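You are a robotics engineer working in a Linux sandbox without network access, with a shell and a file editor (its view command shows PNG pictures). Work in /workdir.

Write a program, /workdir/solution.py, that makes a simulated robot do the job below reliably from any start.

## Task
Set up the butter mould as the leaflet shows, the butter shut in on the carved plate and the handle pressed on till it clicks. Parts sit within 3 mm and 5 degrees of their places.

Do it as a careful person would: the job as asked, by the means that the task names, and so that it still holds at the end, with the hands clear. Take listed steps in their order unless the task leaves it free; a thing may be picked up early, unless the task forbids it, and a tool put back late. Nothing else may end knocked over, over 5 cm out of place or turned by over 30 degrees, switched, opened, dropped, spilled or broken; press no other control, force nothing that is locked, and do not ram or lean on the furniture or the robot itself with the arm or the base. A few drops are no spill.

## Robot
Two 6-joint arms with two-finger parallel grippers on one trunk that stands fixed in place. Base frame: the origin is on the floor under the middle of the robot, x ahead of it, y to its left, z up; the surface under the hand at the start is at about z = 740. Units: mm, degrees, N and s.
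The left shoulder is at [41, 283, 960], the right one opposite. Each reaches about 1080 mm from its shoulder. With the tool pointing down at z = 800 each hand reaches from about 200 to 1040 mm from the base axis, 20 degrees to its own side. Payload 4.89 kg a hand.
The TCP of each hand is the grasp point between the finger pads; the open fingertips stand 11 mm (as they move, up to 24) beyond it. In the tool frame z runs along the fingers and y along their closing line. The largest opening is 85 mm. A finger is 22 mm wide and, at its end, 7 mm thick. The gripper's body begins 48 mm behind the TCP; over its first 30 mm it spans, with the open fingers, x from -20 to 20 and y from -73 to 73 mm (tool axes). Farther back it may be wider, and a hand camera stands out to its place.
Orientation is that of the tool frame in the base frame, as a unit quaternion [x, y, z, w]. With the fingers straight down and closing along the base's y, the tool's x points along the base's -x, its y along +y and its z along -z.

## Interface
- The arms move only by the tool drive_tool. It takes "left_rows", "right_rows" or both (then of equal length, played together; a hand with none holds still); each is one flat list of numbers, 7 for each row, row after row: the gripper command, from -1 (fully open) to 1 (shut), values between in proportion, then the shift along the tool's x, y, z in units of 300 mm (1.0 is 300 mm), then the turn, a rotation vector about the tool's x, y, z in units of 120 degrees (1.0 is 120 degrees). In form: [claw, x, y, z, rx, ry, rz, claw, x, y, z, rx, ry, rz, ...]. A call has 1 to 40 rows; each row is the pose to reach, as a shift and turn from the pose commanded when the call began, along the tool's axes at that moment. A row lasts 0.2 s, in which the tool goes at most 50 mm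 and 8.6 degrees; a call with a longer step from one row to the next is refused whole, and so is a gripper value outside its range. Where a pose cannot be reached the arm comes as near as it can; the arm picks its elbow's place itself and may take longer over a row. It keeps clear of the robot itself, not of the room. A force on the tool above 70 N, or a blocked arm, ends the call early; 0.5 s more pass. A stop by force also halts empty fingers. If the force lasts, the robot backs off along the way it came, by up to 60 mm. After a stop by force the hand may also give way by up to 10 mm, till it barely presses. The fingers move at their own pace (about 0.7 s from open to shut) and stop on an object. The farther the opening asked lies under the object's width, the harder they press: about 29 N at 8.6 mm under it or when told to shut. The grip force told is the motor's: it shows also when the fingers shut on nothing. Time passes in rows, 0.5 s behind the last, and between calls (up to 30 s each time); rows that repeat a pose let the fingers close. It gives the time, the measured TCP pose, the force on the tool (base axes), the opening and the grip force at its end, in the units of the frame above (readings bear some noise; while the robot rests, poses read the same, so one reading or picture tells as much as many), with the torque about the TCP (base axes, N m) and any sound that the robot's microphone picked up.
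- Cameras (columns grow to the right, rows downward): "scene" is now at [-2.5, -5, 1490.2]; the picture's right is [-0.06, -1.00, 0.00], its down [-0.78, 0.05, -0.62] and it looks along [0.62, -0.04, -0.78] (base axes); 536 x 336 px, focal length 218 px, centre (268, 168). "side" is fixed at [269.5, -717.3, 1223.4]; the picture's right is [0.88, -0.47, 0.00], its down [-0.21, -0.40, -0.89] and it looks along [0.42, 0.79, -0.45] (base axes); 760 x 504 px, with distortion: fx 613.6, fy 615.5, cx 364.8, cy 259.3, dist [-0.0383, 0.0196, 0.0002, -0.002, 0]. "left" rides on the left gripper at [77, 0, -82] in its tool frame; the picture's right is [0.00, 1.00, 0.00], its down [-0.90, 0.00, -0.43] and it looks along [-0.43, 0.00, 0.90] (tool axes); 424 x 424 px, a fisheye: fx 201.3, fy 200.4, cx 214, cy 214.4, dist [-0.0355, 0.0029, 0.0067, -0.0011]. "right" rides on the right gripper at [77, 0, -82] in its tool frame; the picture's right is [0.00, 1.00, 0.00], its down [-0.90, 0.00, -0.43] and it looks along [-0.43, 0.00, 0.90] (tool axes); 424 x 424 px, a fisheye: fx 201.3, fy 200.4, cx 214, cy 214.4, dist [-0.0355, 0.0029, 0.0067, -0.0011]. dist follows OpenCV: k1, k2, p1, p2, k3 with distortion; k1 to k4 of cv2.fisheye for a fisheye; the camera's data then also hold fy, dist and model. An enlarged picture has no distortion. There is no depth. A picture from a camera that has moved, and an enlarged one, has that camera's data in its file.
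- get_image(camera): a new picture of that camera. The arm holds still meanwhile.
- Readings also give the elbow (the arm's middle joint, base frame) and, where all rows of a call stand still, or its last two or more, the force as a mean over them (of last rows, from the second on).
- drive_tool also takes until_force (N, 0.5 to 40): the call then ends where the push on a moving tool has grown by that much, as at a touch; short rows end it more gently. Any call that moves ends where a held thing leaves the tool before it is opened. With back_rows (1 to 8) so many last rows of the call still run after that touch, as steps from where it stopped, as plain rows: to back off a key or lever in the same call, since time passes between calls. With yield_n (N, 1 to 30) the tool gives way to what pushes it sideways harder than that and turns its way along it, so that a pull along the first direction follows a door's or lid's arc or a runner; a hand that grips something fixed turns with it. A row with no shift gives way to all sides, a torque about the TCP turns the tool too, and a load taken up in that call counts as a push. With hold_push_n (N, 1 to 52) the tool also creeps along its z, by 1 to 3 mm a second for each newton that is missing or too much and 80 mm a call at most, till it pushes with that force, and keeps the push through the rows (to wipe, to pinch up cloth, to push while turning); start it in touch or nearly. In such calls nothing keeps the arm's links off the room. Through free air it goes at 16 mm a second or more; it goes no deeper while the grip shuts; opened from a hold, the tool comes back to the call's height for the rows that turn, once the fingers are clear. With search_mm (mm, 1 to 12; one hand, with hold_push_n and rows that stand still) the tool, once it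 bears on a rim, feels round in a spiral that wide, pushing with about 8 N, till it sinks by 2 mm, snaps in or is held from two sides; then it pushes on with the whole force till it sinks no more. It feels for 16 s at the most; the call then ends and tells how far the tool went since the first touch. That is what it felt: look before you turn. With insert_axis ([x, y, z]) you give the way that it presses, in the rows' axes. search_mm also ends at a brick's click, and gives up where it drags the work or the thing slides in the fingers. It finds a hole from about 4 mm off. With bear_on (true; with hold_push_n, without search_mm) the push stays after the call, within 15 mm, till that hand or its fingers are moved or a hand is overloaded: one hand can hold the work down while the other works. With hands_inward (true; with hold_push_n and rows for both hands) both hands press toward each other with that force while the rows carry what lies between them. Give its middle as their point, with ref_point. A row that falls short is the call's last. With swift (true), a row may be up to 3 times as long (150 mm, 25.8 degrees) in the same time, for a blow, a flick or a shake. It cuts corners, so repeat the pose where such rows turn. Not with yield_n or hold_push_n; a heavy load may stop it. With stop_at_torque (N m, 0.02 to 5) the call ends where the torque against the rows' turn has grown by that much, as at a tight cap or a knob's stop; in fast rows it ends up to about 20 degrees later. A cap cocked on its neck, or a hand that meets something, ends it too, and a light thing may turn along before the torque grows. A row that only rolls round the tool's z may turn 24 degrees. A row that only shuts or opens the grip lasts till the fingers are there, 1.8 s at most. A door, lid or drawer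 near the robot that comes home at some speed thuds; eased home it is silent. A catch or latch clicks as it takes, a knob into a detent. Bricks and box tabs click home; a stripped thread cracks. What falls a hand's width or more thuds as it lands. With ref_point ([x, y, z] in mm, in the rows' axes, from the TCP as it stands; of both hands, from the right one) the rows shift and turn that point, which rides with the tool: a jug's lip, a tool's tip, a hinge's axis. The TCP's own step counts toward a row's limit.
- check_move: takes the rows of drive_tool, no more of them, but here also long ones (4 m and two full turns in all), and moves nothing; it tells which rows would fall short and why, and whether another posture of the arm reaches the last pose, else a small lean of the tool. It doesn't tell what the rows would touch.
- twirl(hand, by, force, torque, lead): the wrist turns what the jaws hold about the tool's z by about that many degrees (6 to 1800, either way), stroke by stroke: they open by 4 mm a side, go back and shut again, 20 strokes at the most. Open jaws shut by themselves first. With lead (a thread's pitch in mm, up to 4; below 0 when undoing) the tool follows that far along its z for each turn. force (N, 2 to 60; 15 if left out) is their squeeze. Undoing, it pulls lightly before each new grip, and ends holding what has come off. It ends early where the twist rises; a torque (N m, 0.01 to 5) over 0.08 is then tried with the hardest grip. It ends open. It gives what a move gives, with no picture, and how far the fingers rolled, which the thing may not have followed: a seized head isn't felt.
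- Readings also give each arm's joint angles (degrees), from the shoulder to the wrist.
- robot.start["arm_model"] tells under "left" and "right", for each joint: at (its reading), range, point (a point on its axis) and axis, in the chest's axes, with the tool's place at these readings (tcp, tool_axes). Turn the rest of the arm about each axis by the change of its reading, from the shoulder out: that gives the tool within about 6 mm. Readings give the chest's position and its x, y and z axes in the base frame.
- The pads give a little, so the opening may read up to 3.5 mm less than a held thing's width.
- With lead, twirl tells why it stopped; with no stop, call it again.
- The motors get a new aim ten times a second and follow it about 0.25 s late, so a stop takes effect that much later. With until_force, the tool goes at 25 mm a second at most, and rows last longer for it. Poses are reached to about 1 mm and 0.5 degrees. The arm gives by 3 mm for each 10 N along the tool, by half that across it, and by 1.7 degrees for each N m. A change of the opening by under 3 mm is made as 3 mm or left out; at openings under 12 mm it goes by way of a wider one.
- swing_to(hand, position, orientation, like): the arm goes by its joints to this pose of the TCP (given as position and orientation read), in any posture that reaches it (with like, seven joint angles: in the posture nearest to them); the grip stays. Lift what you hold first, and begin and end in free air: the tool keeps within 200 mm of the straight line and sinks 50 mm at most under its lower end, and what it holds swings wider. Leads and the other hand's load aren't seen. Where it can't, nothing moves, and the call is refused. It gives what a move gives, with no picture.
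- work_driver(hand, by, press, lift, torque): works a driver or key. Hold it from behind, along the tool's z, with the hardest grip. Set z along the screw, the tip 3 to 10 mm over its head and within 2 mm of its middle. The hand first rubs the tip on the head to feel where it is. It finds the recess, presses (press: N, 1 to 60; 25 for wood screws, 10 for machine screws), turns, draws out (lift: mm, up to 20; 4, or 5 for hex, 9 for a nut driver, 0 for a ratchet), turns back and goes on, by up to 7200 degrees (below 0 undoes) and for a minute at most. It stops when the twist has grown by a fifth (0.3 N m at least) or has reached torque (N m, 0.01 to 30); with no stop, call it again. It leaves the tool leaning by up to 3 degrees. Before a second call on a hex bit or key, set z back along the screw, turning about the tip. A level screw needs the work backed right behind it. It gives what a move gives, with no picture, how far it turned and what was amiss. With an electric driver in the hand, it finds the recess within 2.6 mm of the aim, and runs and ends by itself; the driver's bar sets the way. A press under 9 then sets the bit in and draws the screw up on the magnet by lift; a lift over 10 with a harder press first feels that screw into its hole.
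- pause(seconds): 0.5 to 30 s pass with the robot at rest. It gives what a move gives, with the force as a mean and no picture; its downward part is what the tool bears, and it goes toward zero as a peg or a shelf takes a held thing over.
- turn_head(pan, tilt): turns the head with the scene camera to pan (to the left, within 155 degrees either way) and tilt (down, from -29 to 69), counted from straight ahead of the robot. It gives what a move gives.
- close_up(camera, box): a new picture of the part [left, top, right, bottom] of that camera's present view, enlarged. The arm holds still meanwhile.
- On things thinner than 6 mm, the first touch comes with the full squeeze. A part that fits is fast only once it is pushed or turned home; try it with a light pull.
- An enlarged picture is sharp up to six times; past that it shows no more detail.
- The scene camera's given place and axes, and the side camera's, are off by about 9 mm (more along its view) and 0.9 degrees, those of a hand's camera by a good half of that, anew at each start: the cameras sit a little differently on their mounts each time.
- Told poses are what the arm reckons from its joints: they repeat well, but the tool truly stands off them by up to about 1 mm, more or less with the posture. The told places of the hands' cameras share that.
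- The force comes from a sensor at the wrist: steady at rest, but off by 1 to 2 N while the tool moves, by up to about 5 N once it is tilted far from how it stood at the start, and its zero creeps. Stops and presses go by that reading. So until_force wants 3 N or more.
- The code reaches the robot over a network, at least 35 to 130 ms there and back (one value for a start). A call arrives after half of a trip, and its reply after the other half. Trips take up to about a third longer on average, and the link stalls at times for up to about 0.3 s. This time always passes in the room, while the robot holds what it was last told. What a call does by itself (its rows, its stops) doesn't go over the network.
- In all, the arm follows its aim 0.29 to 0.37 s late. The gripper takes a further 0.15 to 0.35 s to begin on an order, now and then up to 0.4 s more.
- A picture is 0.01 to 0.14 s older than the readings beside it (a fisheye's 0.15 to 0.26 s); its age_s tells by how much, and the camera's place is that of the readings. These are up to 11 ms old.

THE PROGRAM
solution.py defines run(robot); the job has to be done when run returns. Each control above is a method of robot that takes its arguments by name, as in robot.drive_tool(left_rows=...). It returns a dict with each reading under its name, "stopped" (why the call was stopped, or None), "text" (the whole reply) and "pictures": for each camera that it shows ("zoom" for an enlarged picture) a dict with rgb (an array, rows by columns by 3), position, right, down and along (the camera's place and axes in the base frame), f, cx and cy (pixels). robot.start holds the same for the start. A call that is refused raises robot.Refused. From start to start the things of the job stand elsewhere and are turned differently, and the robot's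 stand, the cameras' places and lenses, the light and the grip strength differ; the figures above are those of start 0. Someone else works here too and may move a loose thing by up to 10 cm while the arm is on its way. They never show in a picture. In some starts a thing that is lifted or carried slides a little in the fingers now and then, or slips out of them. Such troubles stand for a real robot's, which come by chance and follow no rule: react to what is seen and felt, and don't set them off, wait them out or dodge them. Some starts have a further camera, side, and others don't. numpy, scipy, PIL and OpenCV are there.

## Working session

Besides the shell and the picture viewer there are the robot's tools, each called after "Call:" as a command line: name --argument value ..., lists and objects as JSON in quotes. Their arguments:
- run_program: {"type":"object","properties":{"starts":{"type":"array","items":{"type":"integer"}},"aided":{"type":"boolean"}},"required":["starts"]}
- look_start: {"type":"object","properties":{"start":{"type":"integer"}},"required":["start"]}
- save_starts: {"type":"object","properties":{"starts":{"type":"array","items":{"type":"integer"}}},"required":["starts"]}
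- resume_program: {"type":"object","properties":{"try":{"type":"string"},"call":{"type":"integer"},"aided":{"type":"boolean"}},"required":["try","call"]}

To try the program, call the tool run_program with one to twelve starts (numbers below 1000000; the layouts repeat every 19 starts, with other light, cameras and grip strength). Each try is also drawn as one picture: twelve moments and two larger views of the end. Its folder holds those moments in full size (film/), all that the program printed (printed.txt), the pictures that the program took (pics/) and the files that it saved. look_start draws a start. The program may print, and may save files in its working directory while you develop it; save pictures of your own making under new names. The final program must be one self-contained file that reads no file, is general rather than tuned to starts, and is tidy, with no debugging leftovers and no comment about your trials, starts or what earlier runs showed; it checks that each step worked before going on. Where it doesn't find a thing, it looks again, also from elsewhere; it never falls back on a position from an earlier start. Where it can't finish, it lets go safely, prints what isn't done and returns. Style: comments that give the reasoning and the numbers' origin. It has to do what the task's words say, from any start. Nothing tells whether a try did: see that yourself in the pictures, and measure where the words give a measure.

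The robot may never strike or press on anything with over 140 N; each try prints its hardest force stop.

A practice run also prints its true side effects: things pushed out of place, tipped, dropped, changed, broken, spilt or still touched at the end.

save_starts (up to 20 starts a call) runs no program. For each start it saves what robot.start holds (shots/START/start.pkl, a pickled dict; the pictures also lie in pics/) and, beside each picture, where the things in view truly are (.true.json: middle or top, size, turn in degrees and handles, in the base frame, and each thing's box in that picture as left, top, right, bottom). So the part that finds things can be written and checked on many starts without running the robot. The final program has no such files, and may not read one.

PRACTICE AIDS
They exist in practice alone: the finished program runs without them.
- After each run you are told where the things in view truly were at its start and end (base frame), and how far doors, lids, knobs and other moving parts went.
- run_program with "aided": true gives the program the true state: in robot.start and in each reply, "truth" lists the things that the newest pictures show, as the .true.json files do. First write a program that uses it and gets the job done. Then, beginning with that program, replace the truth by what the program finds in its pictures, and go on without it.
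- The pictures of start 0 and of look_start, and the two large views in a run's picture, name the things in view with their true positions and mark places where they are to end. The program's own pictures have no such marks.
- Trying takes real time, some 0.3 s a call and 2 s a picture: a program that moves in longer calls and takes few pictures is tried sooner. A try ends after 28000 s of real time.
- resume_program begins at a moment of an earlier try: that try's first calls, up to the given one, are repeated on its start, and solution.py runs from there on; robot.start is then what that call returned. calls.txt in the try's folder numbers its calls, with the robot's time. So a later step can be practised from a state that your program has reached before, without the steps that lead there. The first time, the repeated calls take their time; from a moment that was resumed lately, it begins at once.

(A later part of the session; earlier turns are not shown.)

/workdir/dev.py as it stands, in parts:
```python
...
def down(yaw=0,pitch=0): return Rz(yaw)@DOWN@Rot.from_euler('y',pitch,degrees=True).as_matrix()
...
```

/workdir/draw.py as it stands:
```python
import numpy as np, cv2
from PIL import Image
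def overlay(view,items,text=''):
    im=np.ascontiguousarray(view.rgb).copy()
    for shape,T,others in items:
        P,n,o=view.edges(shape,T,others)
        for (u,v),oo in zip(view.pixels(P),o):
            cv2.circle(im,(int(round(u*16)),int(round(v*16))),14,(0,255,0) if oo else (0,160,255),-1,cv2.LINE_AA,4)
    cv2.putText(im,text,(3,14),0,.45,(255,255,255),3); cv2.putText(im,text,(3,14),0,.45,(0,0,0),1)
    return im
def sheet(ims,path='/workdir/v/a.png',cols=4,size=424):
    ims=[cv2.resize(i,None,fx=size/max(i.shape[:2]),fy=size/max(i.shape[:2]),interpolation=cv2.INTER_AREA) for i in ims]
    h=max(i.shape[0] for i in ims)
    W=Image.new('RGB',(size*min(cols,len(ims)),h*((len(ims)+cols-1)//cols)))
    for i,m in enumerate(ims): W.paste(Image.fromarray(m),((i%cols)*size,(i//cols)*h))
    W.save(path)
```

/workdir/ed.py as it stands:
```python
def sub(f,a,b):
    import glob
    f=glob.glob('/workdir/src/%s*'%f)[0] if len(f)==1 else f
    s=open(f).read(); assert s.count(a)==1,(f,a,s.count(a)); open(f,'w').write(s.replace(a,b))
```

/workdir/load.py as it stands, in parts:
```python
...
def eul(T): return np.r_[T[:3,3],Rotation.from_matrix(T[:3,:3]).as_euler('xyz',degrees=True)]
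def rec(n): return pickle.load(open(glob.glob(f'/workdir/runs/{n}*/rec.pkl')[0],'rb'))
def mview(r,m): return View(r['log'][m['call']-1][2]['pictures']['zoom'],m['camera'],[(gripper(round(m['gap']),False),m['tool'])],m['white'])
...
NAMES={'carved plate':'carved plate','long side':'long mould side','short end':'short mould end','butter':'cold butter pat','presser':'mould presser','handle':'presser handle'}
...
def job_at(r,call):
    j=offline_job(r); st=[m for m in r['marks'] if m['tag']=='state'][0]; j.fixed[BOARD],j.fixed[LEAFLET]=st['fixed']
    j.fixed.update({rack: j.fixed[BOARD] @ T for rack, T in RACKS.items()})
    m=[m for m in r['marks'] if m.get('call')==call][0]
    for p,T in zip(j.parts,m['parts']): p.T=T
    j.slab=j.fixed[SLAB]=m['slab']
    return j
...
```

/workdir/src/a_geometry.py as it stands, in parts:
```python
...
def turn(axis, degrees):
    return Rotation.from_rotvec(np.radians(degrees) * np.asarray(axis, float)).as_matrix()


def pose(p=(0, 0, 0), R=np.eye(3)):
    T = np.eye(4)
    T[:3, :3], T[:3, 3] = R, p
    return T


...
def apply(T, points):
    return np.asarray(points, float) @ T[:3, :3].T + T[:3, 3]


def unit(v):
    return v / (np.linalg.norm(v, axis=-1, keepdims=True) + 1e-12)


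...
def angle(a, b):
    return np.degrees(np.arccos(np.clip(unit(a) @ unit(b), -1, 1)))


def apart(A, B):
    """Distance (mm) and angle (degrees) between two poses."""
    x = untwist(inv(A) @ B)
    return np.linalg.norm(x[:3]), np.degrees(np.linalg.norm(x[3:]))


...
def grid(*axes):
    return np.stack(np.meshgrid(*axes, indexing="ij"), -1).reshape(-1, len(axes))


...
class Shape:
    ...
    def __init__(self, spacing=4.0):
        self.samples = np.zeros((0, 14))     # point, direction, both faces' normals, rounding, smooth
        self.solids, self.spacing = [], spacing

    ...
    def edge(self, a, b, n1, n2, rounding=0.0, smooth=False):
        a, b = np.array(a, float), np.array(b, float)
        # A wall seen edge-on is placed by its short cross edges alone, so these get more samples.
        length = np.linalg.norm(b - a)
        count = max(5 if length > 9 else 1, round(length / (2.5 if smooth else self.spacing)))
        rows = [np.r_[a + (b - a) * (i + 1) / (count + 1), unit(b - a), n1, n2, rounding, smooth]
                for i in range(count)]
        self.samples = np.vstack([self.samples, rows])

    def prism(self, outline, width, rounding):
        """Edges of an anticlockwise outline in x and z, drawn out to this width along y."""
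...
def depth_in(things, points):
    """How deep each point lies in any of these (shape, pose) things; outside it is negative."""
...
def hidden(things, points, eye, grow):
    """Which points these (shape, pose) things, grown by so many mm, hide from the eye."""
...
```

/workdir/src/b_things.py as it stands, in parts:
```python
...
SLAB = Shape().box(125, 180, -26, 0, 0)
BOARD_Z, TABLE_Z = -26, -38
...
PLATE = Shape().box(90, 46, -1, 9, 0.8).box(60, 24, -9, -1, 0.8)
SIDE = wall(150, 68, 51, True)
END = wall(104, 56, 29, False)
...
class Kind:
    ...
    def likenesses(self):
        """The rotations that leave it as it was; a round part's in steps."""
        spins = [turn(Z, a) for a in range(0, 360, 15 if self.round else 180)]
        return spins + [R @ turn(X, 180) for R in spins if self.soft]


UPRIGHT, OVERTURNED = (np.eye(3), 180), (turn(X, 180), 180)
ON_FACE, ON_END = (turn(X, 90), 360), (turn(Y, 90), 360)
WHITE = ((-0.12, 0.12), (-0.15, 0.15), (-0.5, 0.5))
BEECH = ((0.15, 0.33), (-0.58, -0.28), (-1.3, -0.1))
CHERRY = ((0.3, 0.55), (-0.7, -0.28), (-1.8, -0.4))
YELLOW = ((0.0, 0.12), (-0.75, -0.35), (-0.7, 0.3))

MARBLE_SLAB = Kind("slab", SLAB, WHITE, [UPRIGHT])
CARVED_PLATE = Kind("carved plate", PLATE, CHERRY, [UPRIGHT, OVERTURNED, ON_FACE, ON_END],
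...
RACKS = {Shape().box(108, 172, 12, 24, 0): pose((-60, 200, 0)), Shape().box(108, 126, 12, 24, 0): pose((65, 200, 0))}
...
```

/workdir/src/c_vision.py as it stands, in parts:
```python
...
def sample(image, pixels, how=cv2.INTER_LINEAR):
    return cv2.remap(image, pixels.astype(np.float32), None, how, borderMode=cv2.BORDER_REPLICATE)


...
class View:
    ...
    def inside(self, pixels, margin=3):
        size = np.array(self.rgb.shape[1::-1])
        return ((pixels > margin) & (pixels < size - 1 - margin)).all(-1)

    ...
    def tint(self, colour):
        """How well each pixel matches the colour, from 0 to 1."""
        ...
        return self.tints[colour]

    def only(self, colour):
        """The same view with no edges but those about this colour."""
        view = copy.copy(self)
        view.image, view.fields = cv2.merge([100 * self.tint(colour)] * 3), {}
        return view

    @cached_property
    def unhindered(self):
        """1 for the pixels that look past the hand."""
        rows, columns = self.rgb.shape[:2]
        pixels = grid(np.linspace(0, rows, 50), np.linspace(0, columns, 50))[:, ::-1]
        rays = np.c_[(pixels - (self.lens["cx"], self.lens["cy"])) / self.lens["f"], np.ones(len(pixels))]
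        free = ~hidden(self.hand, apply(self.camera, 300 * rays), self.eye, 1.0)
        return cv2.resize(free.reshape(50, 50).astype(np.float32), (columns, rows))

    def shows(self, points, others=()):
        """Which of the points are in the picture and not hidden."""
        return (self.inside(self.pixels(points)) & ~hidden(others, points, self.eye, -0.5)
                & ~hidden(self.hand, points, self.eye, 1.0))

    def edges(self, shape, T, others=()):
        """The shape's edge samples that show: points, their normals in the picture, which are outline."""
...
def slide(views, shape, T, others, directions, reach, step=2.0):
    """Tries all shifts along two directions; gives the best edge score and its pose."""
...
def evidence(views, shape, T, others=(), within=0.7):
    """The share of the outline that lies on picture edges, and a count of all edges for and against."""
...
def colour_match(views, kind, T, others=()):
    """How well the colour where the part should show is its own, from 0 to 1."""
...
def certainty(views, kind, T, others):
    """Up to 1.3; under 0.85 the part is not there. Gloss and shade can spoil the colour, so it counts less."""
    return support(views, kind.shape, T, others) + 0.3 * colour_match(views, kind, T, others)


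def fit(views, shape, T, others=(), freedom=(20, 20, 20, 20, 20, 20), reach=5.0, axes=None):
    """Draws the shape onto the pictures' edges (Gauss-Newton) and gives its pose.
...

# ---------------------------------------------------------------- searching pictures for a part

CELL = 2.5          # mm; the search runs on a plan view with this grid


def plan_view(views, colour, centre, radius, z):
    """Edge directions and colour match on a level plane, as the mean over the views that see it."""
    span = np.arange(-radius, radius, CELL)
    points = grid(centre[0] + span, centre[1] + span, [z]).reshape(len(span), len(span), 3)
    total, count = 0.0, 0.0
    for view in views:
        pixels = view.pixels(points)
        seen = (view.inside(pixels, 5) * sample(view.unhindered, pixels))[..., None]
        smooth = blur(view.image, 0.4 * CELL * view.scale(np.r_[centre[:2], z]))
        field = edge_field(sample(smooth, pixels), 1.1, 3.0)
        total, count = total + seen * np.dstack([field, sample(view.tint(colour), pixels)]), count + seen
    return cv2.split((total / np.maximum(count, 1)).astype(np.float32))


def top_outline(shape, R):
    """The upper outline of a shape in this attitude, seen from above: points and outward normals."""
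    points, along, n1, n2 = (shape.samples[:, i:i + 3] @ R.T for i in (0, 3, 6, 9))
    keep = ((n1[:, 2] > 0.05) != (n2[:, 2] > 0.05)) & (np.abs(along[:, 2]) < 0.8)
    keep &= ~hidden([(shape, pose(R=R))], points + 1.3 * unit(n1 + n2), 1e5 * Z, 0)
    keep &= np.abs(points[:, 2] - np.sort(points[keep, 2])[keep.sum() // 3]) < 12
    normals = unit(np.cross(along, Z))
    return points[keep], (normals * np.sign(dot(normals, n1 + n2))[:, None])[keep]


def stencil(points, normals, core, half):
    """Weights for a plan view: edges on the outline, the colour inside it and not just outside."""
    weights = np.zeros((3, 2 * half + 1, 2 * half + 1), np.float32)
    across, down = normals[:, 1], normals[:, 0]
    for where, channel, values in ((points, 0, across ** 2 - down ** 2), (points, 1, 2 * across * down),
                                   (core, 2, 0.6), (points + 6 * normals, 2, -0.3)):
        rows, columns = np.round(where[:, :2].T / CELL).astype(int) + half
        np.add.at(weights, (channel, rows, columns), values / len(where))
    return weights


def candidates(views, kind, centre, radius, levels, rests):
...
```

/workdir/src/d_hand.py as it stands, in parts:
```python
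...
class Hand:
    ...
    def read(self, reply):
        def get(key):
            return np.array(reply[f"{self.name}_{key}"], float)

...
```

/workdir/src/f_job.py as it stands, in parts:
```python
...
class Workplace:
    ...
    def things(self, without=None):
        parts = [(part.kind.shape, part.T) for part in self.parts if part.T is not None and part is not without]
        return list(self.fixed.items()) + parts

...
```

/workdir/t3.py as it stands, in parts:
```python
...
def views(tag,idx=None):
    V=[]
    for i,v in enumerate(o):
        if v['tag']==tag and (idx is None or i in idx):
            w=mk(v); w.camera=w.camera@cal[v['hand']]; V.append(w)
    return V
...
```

View /workdir/v/a.png

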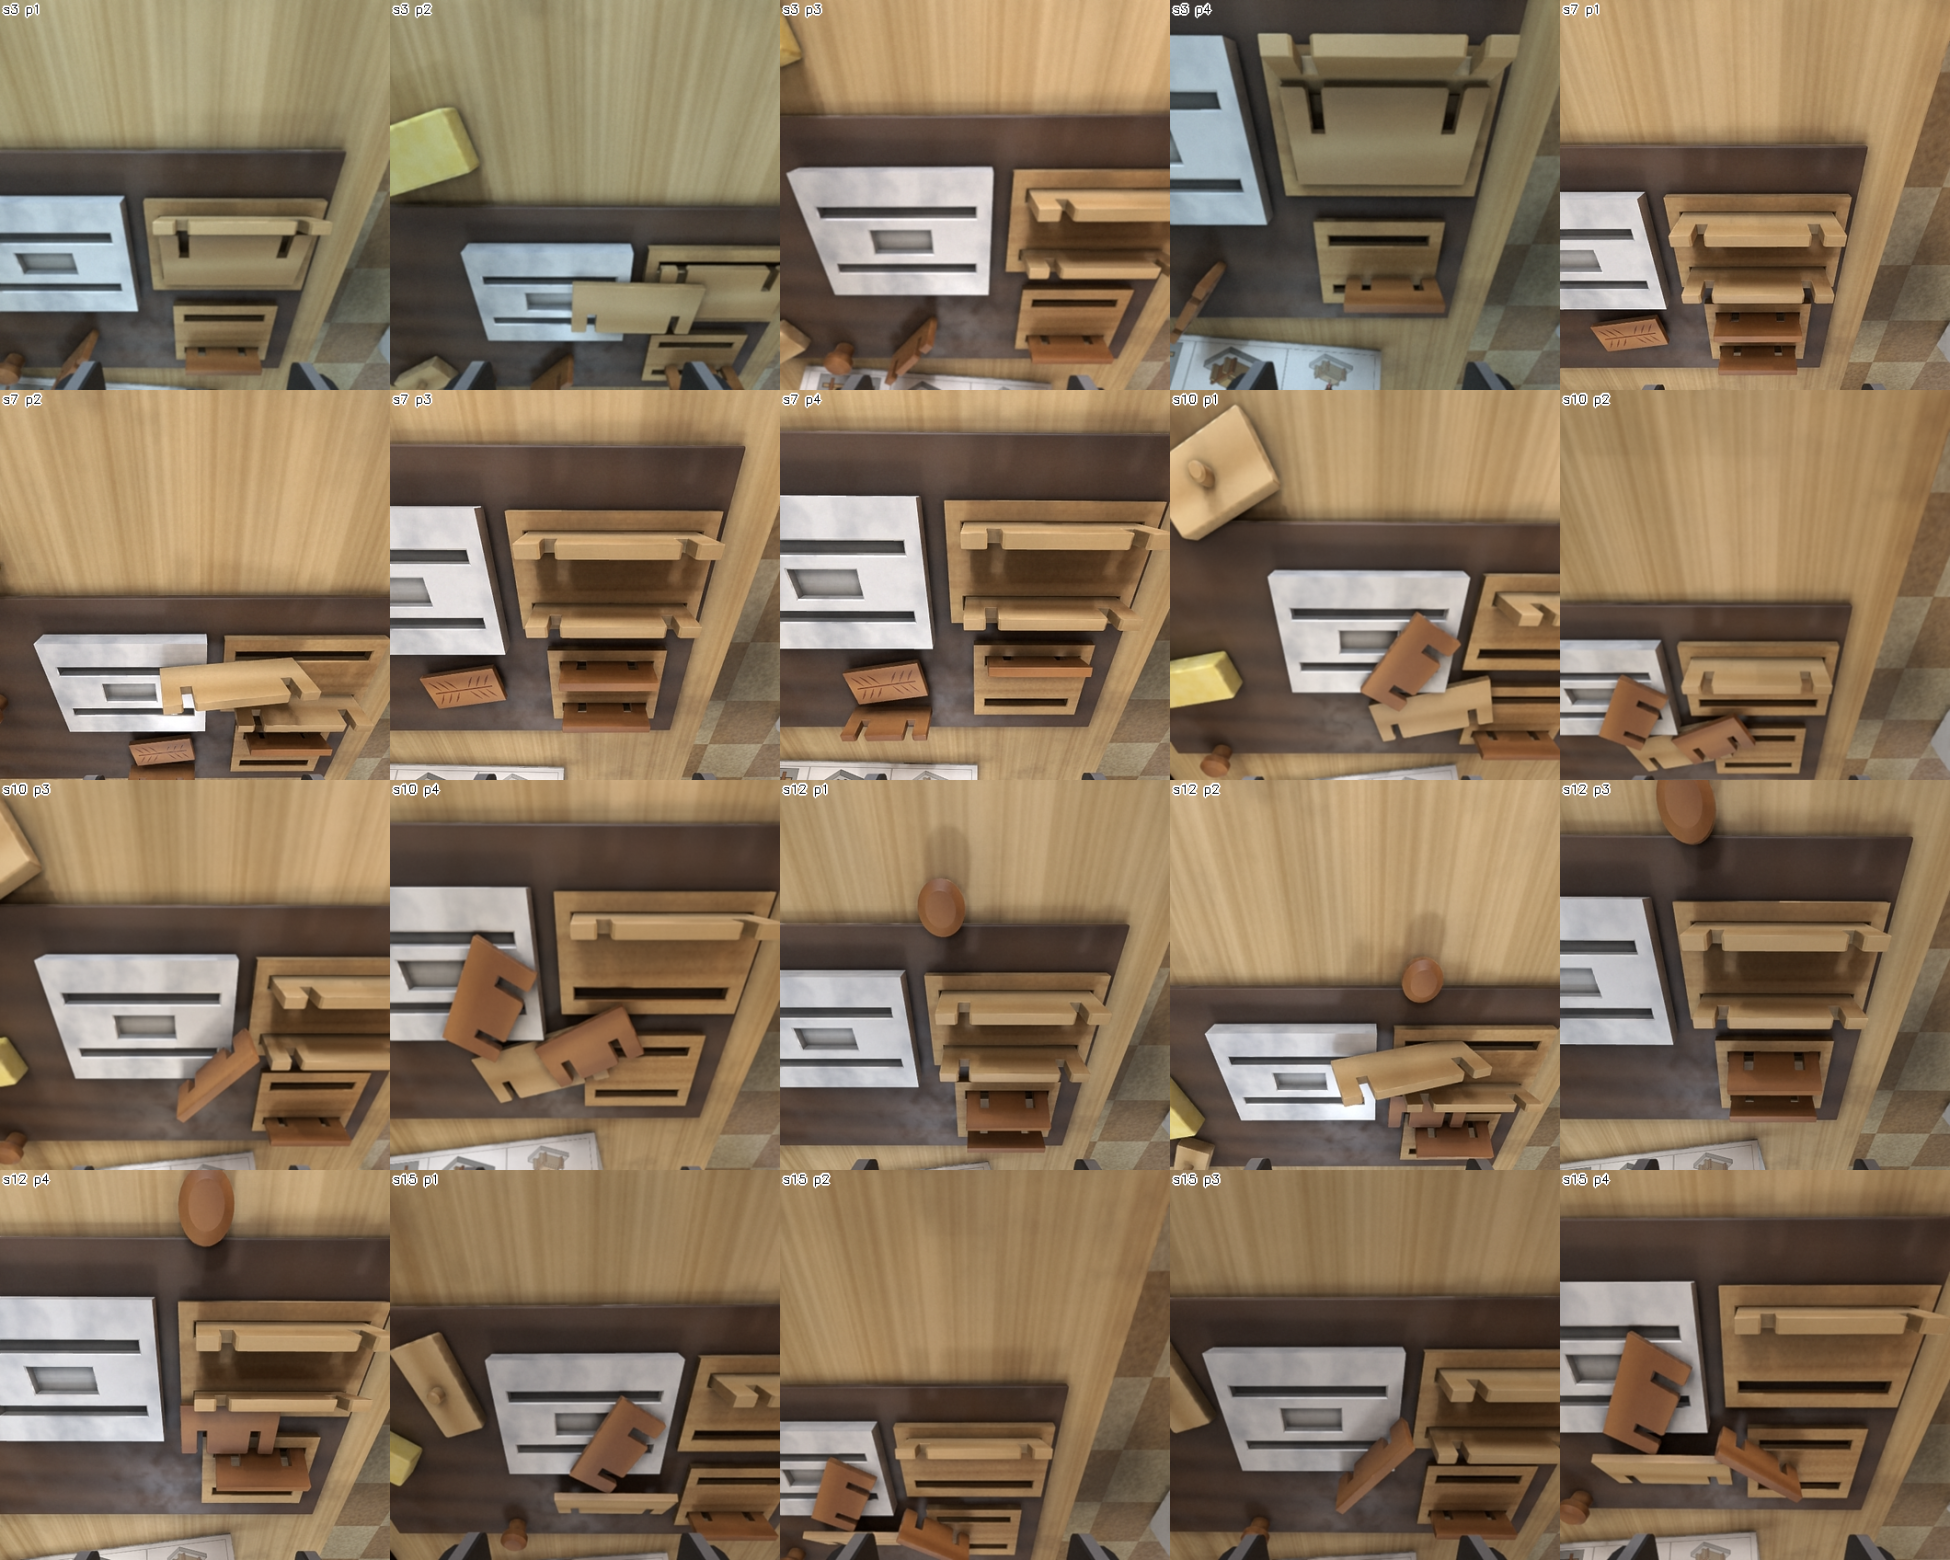

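```bash
cd /workdir && cp -r src src_v2 && python3 - <<'E'
from ed import sub
s=open('src/c_vision.py').read()
i=s.index('# ---------------------------------------------------------------- searching pictures for a part')
s=s[:i]+'''# ---------------------------------------------------------------- searching pictures for a part

CELL = 38 / 9       # mm; table, board, racks and slab have their tops three such cells above each other


class Lattice:
    """What several views tell of each point of a block of space: edges by their direction, and colour."""

    def __init__(self, views, others, corner, size):
        self.views, self.size, self.known = [], size, {}
        # z runs slowest, so that a shift of the whole lattice is a slice of its flat array.
        points = corner + CELL * grid(*map(np.arange, size[::-1]))[:, ::-1].reshape(-1, size[0], 3)
        middle = np.r_[points.mean((0, 1))[:2], corner[2] + 30]
        for view in views:
            pixels, scale = view.pixels(points).astype(np.float32), view.scale(middle)
            # The edges of what is known already would pass for those of the part that is sought.
            fresh = np.ones(view.rgb.shape[:2], np.float32)
            for shape, T in others:
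                for pixel in view.pixels(view.edges(shape, T, [thing for thing in others if thing[0] is not shape])[0]):
                    cv2.circle(fresh, np.round(pixel).astype(int), round(2.5 * scale), 0, -1)
            self.views.append((view, pixels, sample(view.unhindered, pixels) * view.inside(pixels),
                               view.field(scale) * fresh[..., None], 2 * round(0.6 * CELL * scale) + 1))
        self.count = sum(seen for _, _, seen, _, _ in self.views)

    def agreed(self, images, chance):
        """Up to 100 where all views that see a point show a thing there; below 0 where few do."""
        total = sum(seen * sample(image, pixels) for image, (_, pixels, seen, _, _) in zip(images, self.views))
        share = total / np.maximum(self.count, 1)
        return (100 * (share ** 2 - chance) * np.minimum(self.count / 2, 1)).astype(np.int16).ravel()

    def colour(self, colour):
        return self.agreed([view.tint(colour) for view, *_ in self.views], 0.5)

    def edges(self, direction):
        key = np.round(2.4 * direction / np.abs(direction).max())
        key = max(tuple(key), tuple(-key))
        if key not in self.known:
            images = []
            for view, _, _, field, spread in self.views:
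                x, y, z = np.float32(key @ view.camera[:3, :3])
                u, v = x - view.rays[0] * z, y - view.rays[1] * z
                match = (field[..., 0] * (v * v - u * u) - field[..., 1] * 2 * u * v) / (u * u + v * v + 1e-6)
                images.append(cv2.dilate(np.maximum(match, 0), np.ones((spread, spread))))
            self.known[key] = self.agreed(images, 0.2)
        return self.known[key]

    def index(self, points):
        """Where in the flat arrays these offsets from the corner lie."""
        return np.round(points / CELL).astype(int) @ np.r_[1, np.cumprod(self.size[:2])]


@cache
def attitudes(kind):
    """All ways that a part can be turned, in steps that move its ends by two cells. The slab lies level."""
    step = min(15, np.degrees(2 * CELL / np.linalg.norm(kind.shape.points, axis=1).max()))
    rises = [0] if kind is MARBLE_SLAB else np.linspace(0, 90, round(90 / step) + 1)
    rolls = [0] if kind is MARBLE_SLAB or kind.round else range(0, 180 if kind.soft else 360, 15)
    angles = [(yaw, -rise, roll) for rise in rises for roll in rolls for yaw in
              np.linspace(0, 360 if rise else 180, int((360 if rise else 180) * np.cos(np.radians(rise)) / step) + 1,
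                          endpoint=False)]
    turns = Rotation.from_euler("ZYX", angles, degrees=True).as_matrix()
    return np.vstack([turns @ turn(Y, 90), turns @ turn(Y, -90)]) if kind.round else turns


def candidates(views, kind, others, foot, radius, levels):
    """Rough poses of a part, the likeliest first. Its lowest point is within the radius of the foot,
    on that level or one of the next higher ones."""
    shape = kind.shape
    half, span = int(np.linalg.norm(shape.points, axis=1).max() / CELL) + 1, 2 * int(radius / CELL) + 1
    width = span + 2 * half
    height = 8 if kind is MARBLE_SLAB else 2 * half
    corner = foot - CELL * (width // 2) * (X + Y)
    lattice = Lattice(views, others, corner, (width, width, 3 * levels + height))
    colour, eye = lattice.colour(kind.colour), unit(np.mean([view.eye for view in views], 0) - foot)
    points, along, n1, n2 = (shape.samples[:, i:i + 3] for i in (0, 3, 6, 9))
    # Each sample stands for about 7 mm of edge, and the colour counts as much as 150 mm of it.
    thin = np.diff(np.cumsum(shape.lengths) // 7, prepend=0) > 0
    core = shape.core[np.linspace(0, len(shape.core) - 1, 20).astype(int)]
    found = []
    for R in attitudes(kind):
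        f1, f2 = n1 @ (eye @ R), n2 @ (eye @ R)
        shown = thin & (np.maximum(f1, f2) > 0.1) & (np.abs(along @ (eye @ R)) < 0.95)
        shown &= (shape.samples[:, 13] == 0) | (np.minimum(f1, f2) < 0.1)
        middle = np.r_[half * CELL, half * CELL, -(shape.hull @ R[2]).min()]
        directions, which = np.unique(along[shown], axis=0, return_inverse=True)
        channels = [lattice.edges(R @ direction) for direction in directions]
        score = np.zeros((levels, span * width), np.int16)
        for channel, at in zip([channels[i] for i in which] + [colour] * len(core),
                               lattice.index(np.vstack([points[shown], core]) @ R.T + middle)):
            score += channel[at:at + 3 * levels * width ** 2].reshape(levels, -1)[:, :span * width]
        score = score.reshape(levels, span, width)[..., :span]
        level, y, x = np.unravel_index(score.argmax(), score.shape)
        found.append((score[level, y, x], pose(corner + middle + CELL * np.array([x, y, 3 * level]), R)))
    taken = []
    for _, T in sorted(found, key=lambda pair: -pair[0]):
        if not any(kind.alike(T, U, 12, 20) for U in taken):
            taken.append(T)
            yield T


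def could_lie(shape, T, others, slack=4.5):
    """Whether the part would rest there on what it touches, yet not stick in it."""
    solid = [thing for thing in others if shape not in (PLATE, SIDE, END) or thing[0] not in (SLAB, *RACKS)]
    points, core = apply(T, shape.points), apply(T, shape.core)
    touching = points[depth_in(others, points) > -slack, :2].astype(np.float32)
    return (len(touching) > 0 and np.mean(depth_in(solid, core) > slack / 2) < 0.08
            and depth_in(solid, points).max() < slack
            and cv2.pointPolygonTest(cv2.convexHull(touching), core.mean(0)[:2], True) > -slack)


def best_views(views, point, count=3):
    """The views that show this point largest."""
    showing = [view for view in views if view.inside(view.pixels(point), 25) and view.shows(point[None])[0]]
    return sorted(showing, key=lambda view: -view.scale(point))[:count]


def locate(views, kind, guesses, others):
    """Fits the part at the first few guesses; gives the poses that the pictures bear out, the best first."""
    shape, found = kind.shape, []
    likely = (T for T in itertools.islice(guesses, 300) if could_lie(shape, T, others, 10))
    for tried, T in enumerate(likely):
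        if tried >= (10 if found else 30):
            break
        near = best_views(views, T[:3, 3])
        T = fit(near, shape, slide(near, shape, T, others, (X, Y), 6)[1], others, reach=4)
        if certainty(near, kind, T, others) > 0.75 and could_lie(shape, T, others):
            found.append((evidence(near, shape, T, others)[1] * colour_match(near, kind, T, others) / len(near), T))
    return [T for _, T in sorted(found, key=lambda pair: -pair[0])]
'''
open('src/c_vision.py','w').write(s)
sub('c','''    @cached_property
    def unhindered(self):''','''    @cached_property
    def rays(self):
        """For each pixel, how far it looks to the right and down."""
        rows, columns = np.indices(self.rgb.shape[:2], np.float32)
        return np.float32([columns - self.lens["cx"], rows - self.lens["cy"]]) / np.float32(self.lens["f"])

    @cached_property
    def unhindered(self):''')
sub('c','''        rows, columns = self.rgb.shape[:2]
        pixels = grid(np.linspace(0, rows, 50), np.linspace(0, columns, 50))[:, ::-1]
        rays = np.c_[(pixels - (self.lens["cx"], self.lens["cy"])) / self.lens["f"], np.ones(len(pixels))]
        free = ~hidden(self.hand, apply(self.camera, 300 * rays), self.eye, 1.0)
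        return cv2.resize(free.reshape(50, 50).astype(np.float32), (columns, rows))
''','''        rays = cv2.resize(np.dstack([*self.rays, np.ones_like(self.rays[0])]), (50, 50))
        free = ~hidden(self.hand, apply(self.camera, 300 * rays.reshape(-1, 3)), self.eye, 1.0)
        return cv2.resize(free.reshape(50, 50).astype(np.float32), self.rgb.shape[1::-1])
''')
sub('a','self.solids, self.spacing = [], spacing','self.solids, self.lengths, self.spacing = [], [], spacing')
sub('a','''        self.samples = np.vstack([self.samples, rows])
''','''        self.samples = np.vstack([self.samples, rows])
        self.lengths += [length / count] * count
''')
sub('b','''        return spins + [R @ turn(X, 180) for R in spins if self.soft]
''','''        return spins + [R @ turn(X, 180) for R in spins if self.soft]

    def degrees(self, A, B):
        """The angle between two poses of it, as far as it shows."""
        if self.round:
            return angle(A[:3, 2], B[:3, 2])
        return min(apart(A, B @ pose(R=R))[1] for R in self.likenesses())

    def alike(self, A, B, distance, degrees):
        return np.linalg.norm((A - B)[:3, 3]) < distance and self.degrees(A, B) < degrees
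''')
E
cat > t14.py <<'E'
# search on forced drops
exec(open('load.py').read())
import warnings; warnings.simplefilter('ignore')
def cases(starts=(3,7,10,12,15)):
  for s in starts:
    r=rec(f'026_start{s}'); known={}
    for d in [m for m in r['marks'] if m['tag']=='dropped']:
        i=d['i']; ms=[m for m in r['marks'] if m['tag']=='drop%d'%i]
        j=job_at(r,ms[0]['call']); p=j.parts[i]
        tr={}
        for m in ms:
            for t in r['log'][m['call']-1][2].get('truth',[]):
                if t['name']==NAMES[p.kind.name]: tr[tuple(t['centre'])]=t
        yield s,i,r,j,p,ms,d['last'],list(tr.values())
def match(T,tr):
    for t in tr:
        if np.linalg.norm(T[:3,3]-t['centre'])<5 and abs(angle(T[:3,2],Z)-t['tilt'])<7: return t
if __name__=='__main__':
  ims=[]; sel=sys.argv[1:]
  for s,i,r,j,p,ms,last,tr in cases(sorted({int(a.split(':')[0]) for a in sel}) or (3,7,10,12,15)):
    if sel and f'{s}:{i}' not in sel and str(s) not in sel: continue
    vs=[mview(r,m) for m in ms[2:]]; o=j.things(p)
    tr=[t for t in tr if not any(q.T is not None and np.linalg.norm(q.T[:3,3]-t['centre'])<4 for q in j.parts)]
    t0=time.process_time(); G=list(itertools.islice(candidates(vs,p.kind,o,np.r_[last[:2,3],j.slab[2,3]+TABLE_Z],150,8),300)); t1=time.process_time()
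    rank=next((k for k,T in enumerate([T for T in G if could_lie(p.kind.shape,T,o,10)]) if any(np.linalg.norm(T[:3,3]-t['centre'])<12 and abs(angle(T[:3,2],Z)-t['tilt'])<16 for t in tr)),None)
    F=locate(vs,p.kind,iter(G),o); t2=time.process_time()
    ok=[match(T,tr) is not None for T in F]
    print(s,i,p.kind.name,'rank',rank,'ok',''.join('x+'[k] for k in ok),'%.0f+%.0f s'%(t1-t0,t2-t1),eul(F[0]) if F else None,'' if ok and ok[0] else [(t['centre'],t['yaw'],t['tilt']) for t in tr],flush=True)
    if not(ok and ok[0]): ims+=[overlay(v,[(p.kind.shape,F[0] if F else G[0],o)],f'{s}:{i}') for v in vs]
  if ims: sheet(ims[:18],cols=6,size=330)
E
timeout 550 python3 t14.py 10
```

```text
10 3 short end rank 1 ok xx 22+4 s [ 728.97  254.18  805.7    55.05  -23.94 -120.09] [([626.0, 120.0, 806.0], -43.0, 0)]
10 1 long side rank 0 ok + 47+5 s [688.28 131.38 764.48  87.67  -4.86 109.12] 
10 4 short end rank 0 ok ++ 26+4 s [610.96  90.75 783.43 -91.57  -0.17 147.67] 
10 2 long side rank 0 ok xx 36+3 s [538.78 248.32 786.59  12.64   0.24  88.43] [([545.0, 248.0, 786.0], -90.0, 0), ([688.0, 131.0, 764.0], -71.0, 88)]
10 0 carved plate rank 2 ok ++ 18+2 s [562.67 -73.91 772.29  11.38 -16.61  49.51] 
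10 6 presser rank 0 ok +xxx 17+3 s [429.81 -45.65 758.94   0.48   0.09  67.6 ] 
```

```bash
cd /workdir && ls && wc -l src/*.py
```

```text
__pycache__
build.py
cal_left_cam.pkl
cal_left_tool.pkl
cal_right_cam.pkl
cal_right_tool.pkl
calls.py
chk.py
dev.py
devrun.py
draw.py
ed.py
exp1.py
exp2.py
exp3.py
exp4.py
exp5.py
exp6.py
harness.py
load.py
pics
runs
shots
solution.py
src
src_v1
src_v2
start0
t1.py
t10.py
t11.py
t12.py
t13.py
t14.py
t2.py
t3.py
t4.py
t5.py
t6.py
t7.py
t8.py
t9.py
v
vis0.py
  232 src/a_geometry.py
  117 src/b_things.py
  386 src/c_vision.py
  183 src/d_hand.py
  206 src/e_plan.py
  223 src/f_job.py
  244 src/g_work.py
 1591 total
```

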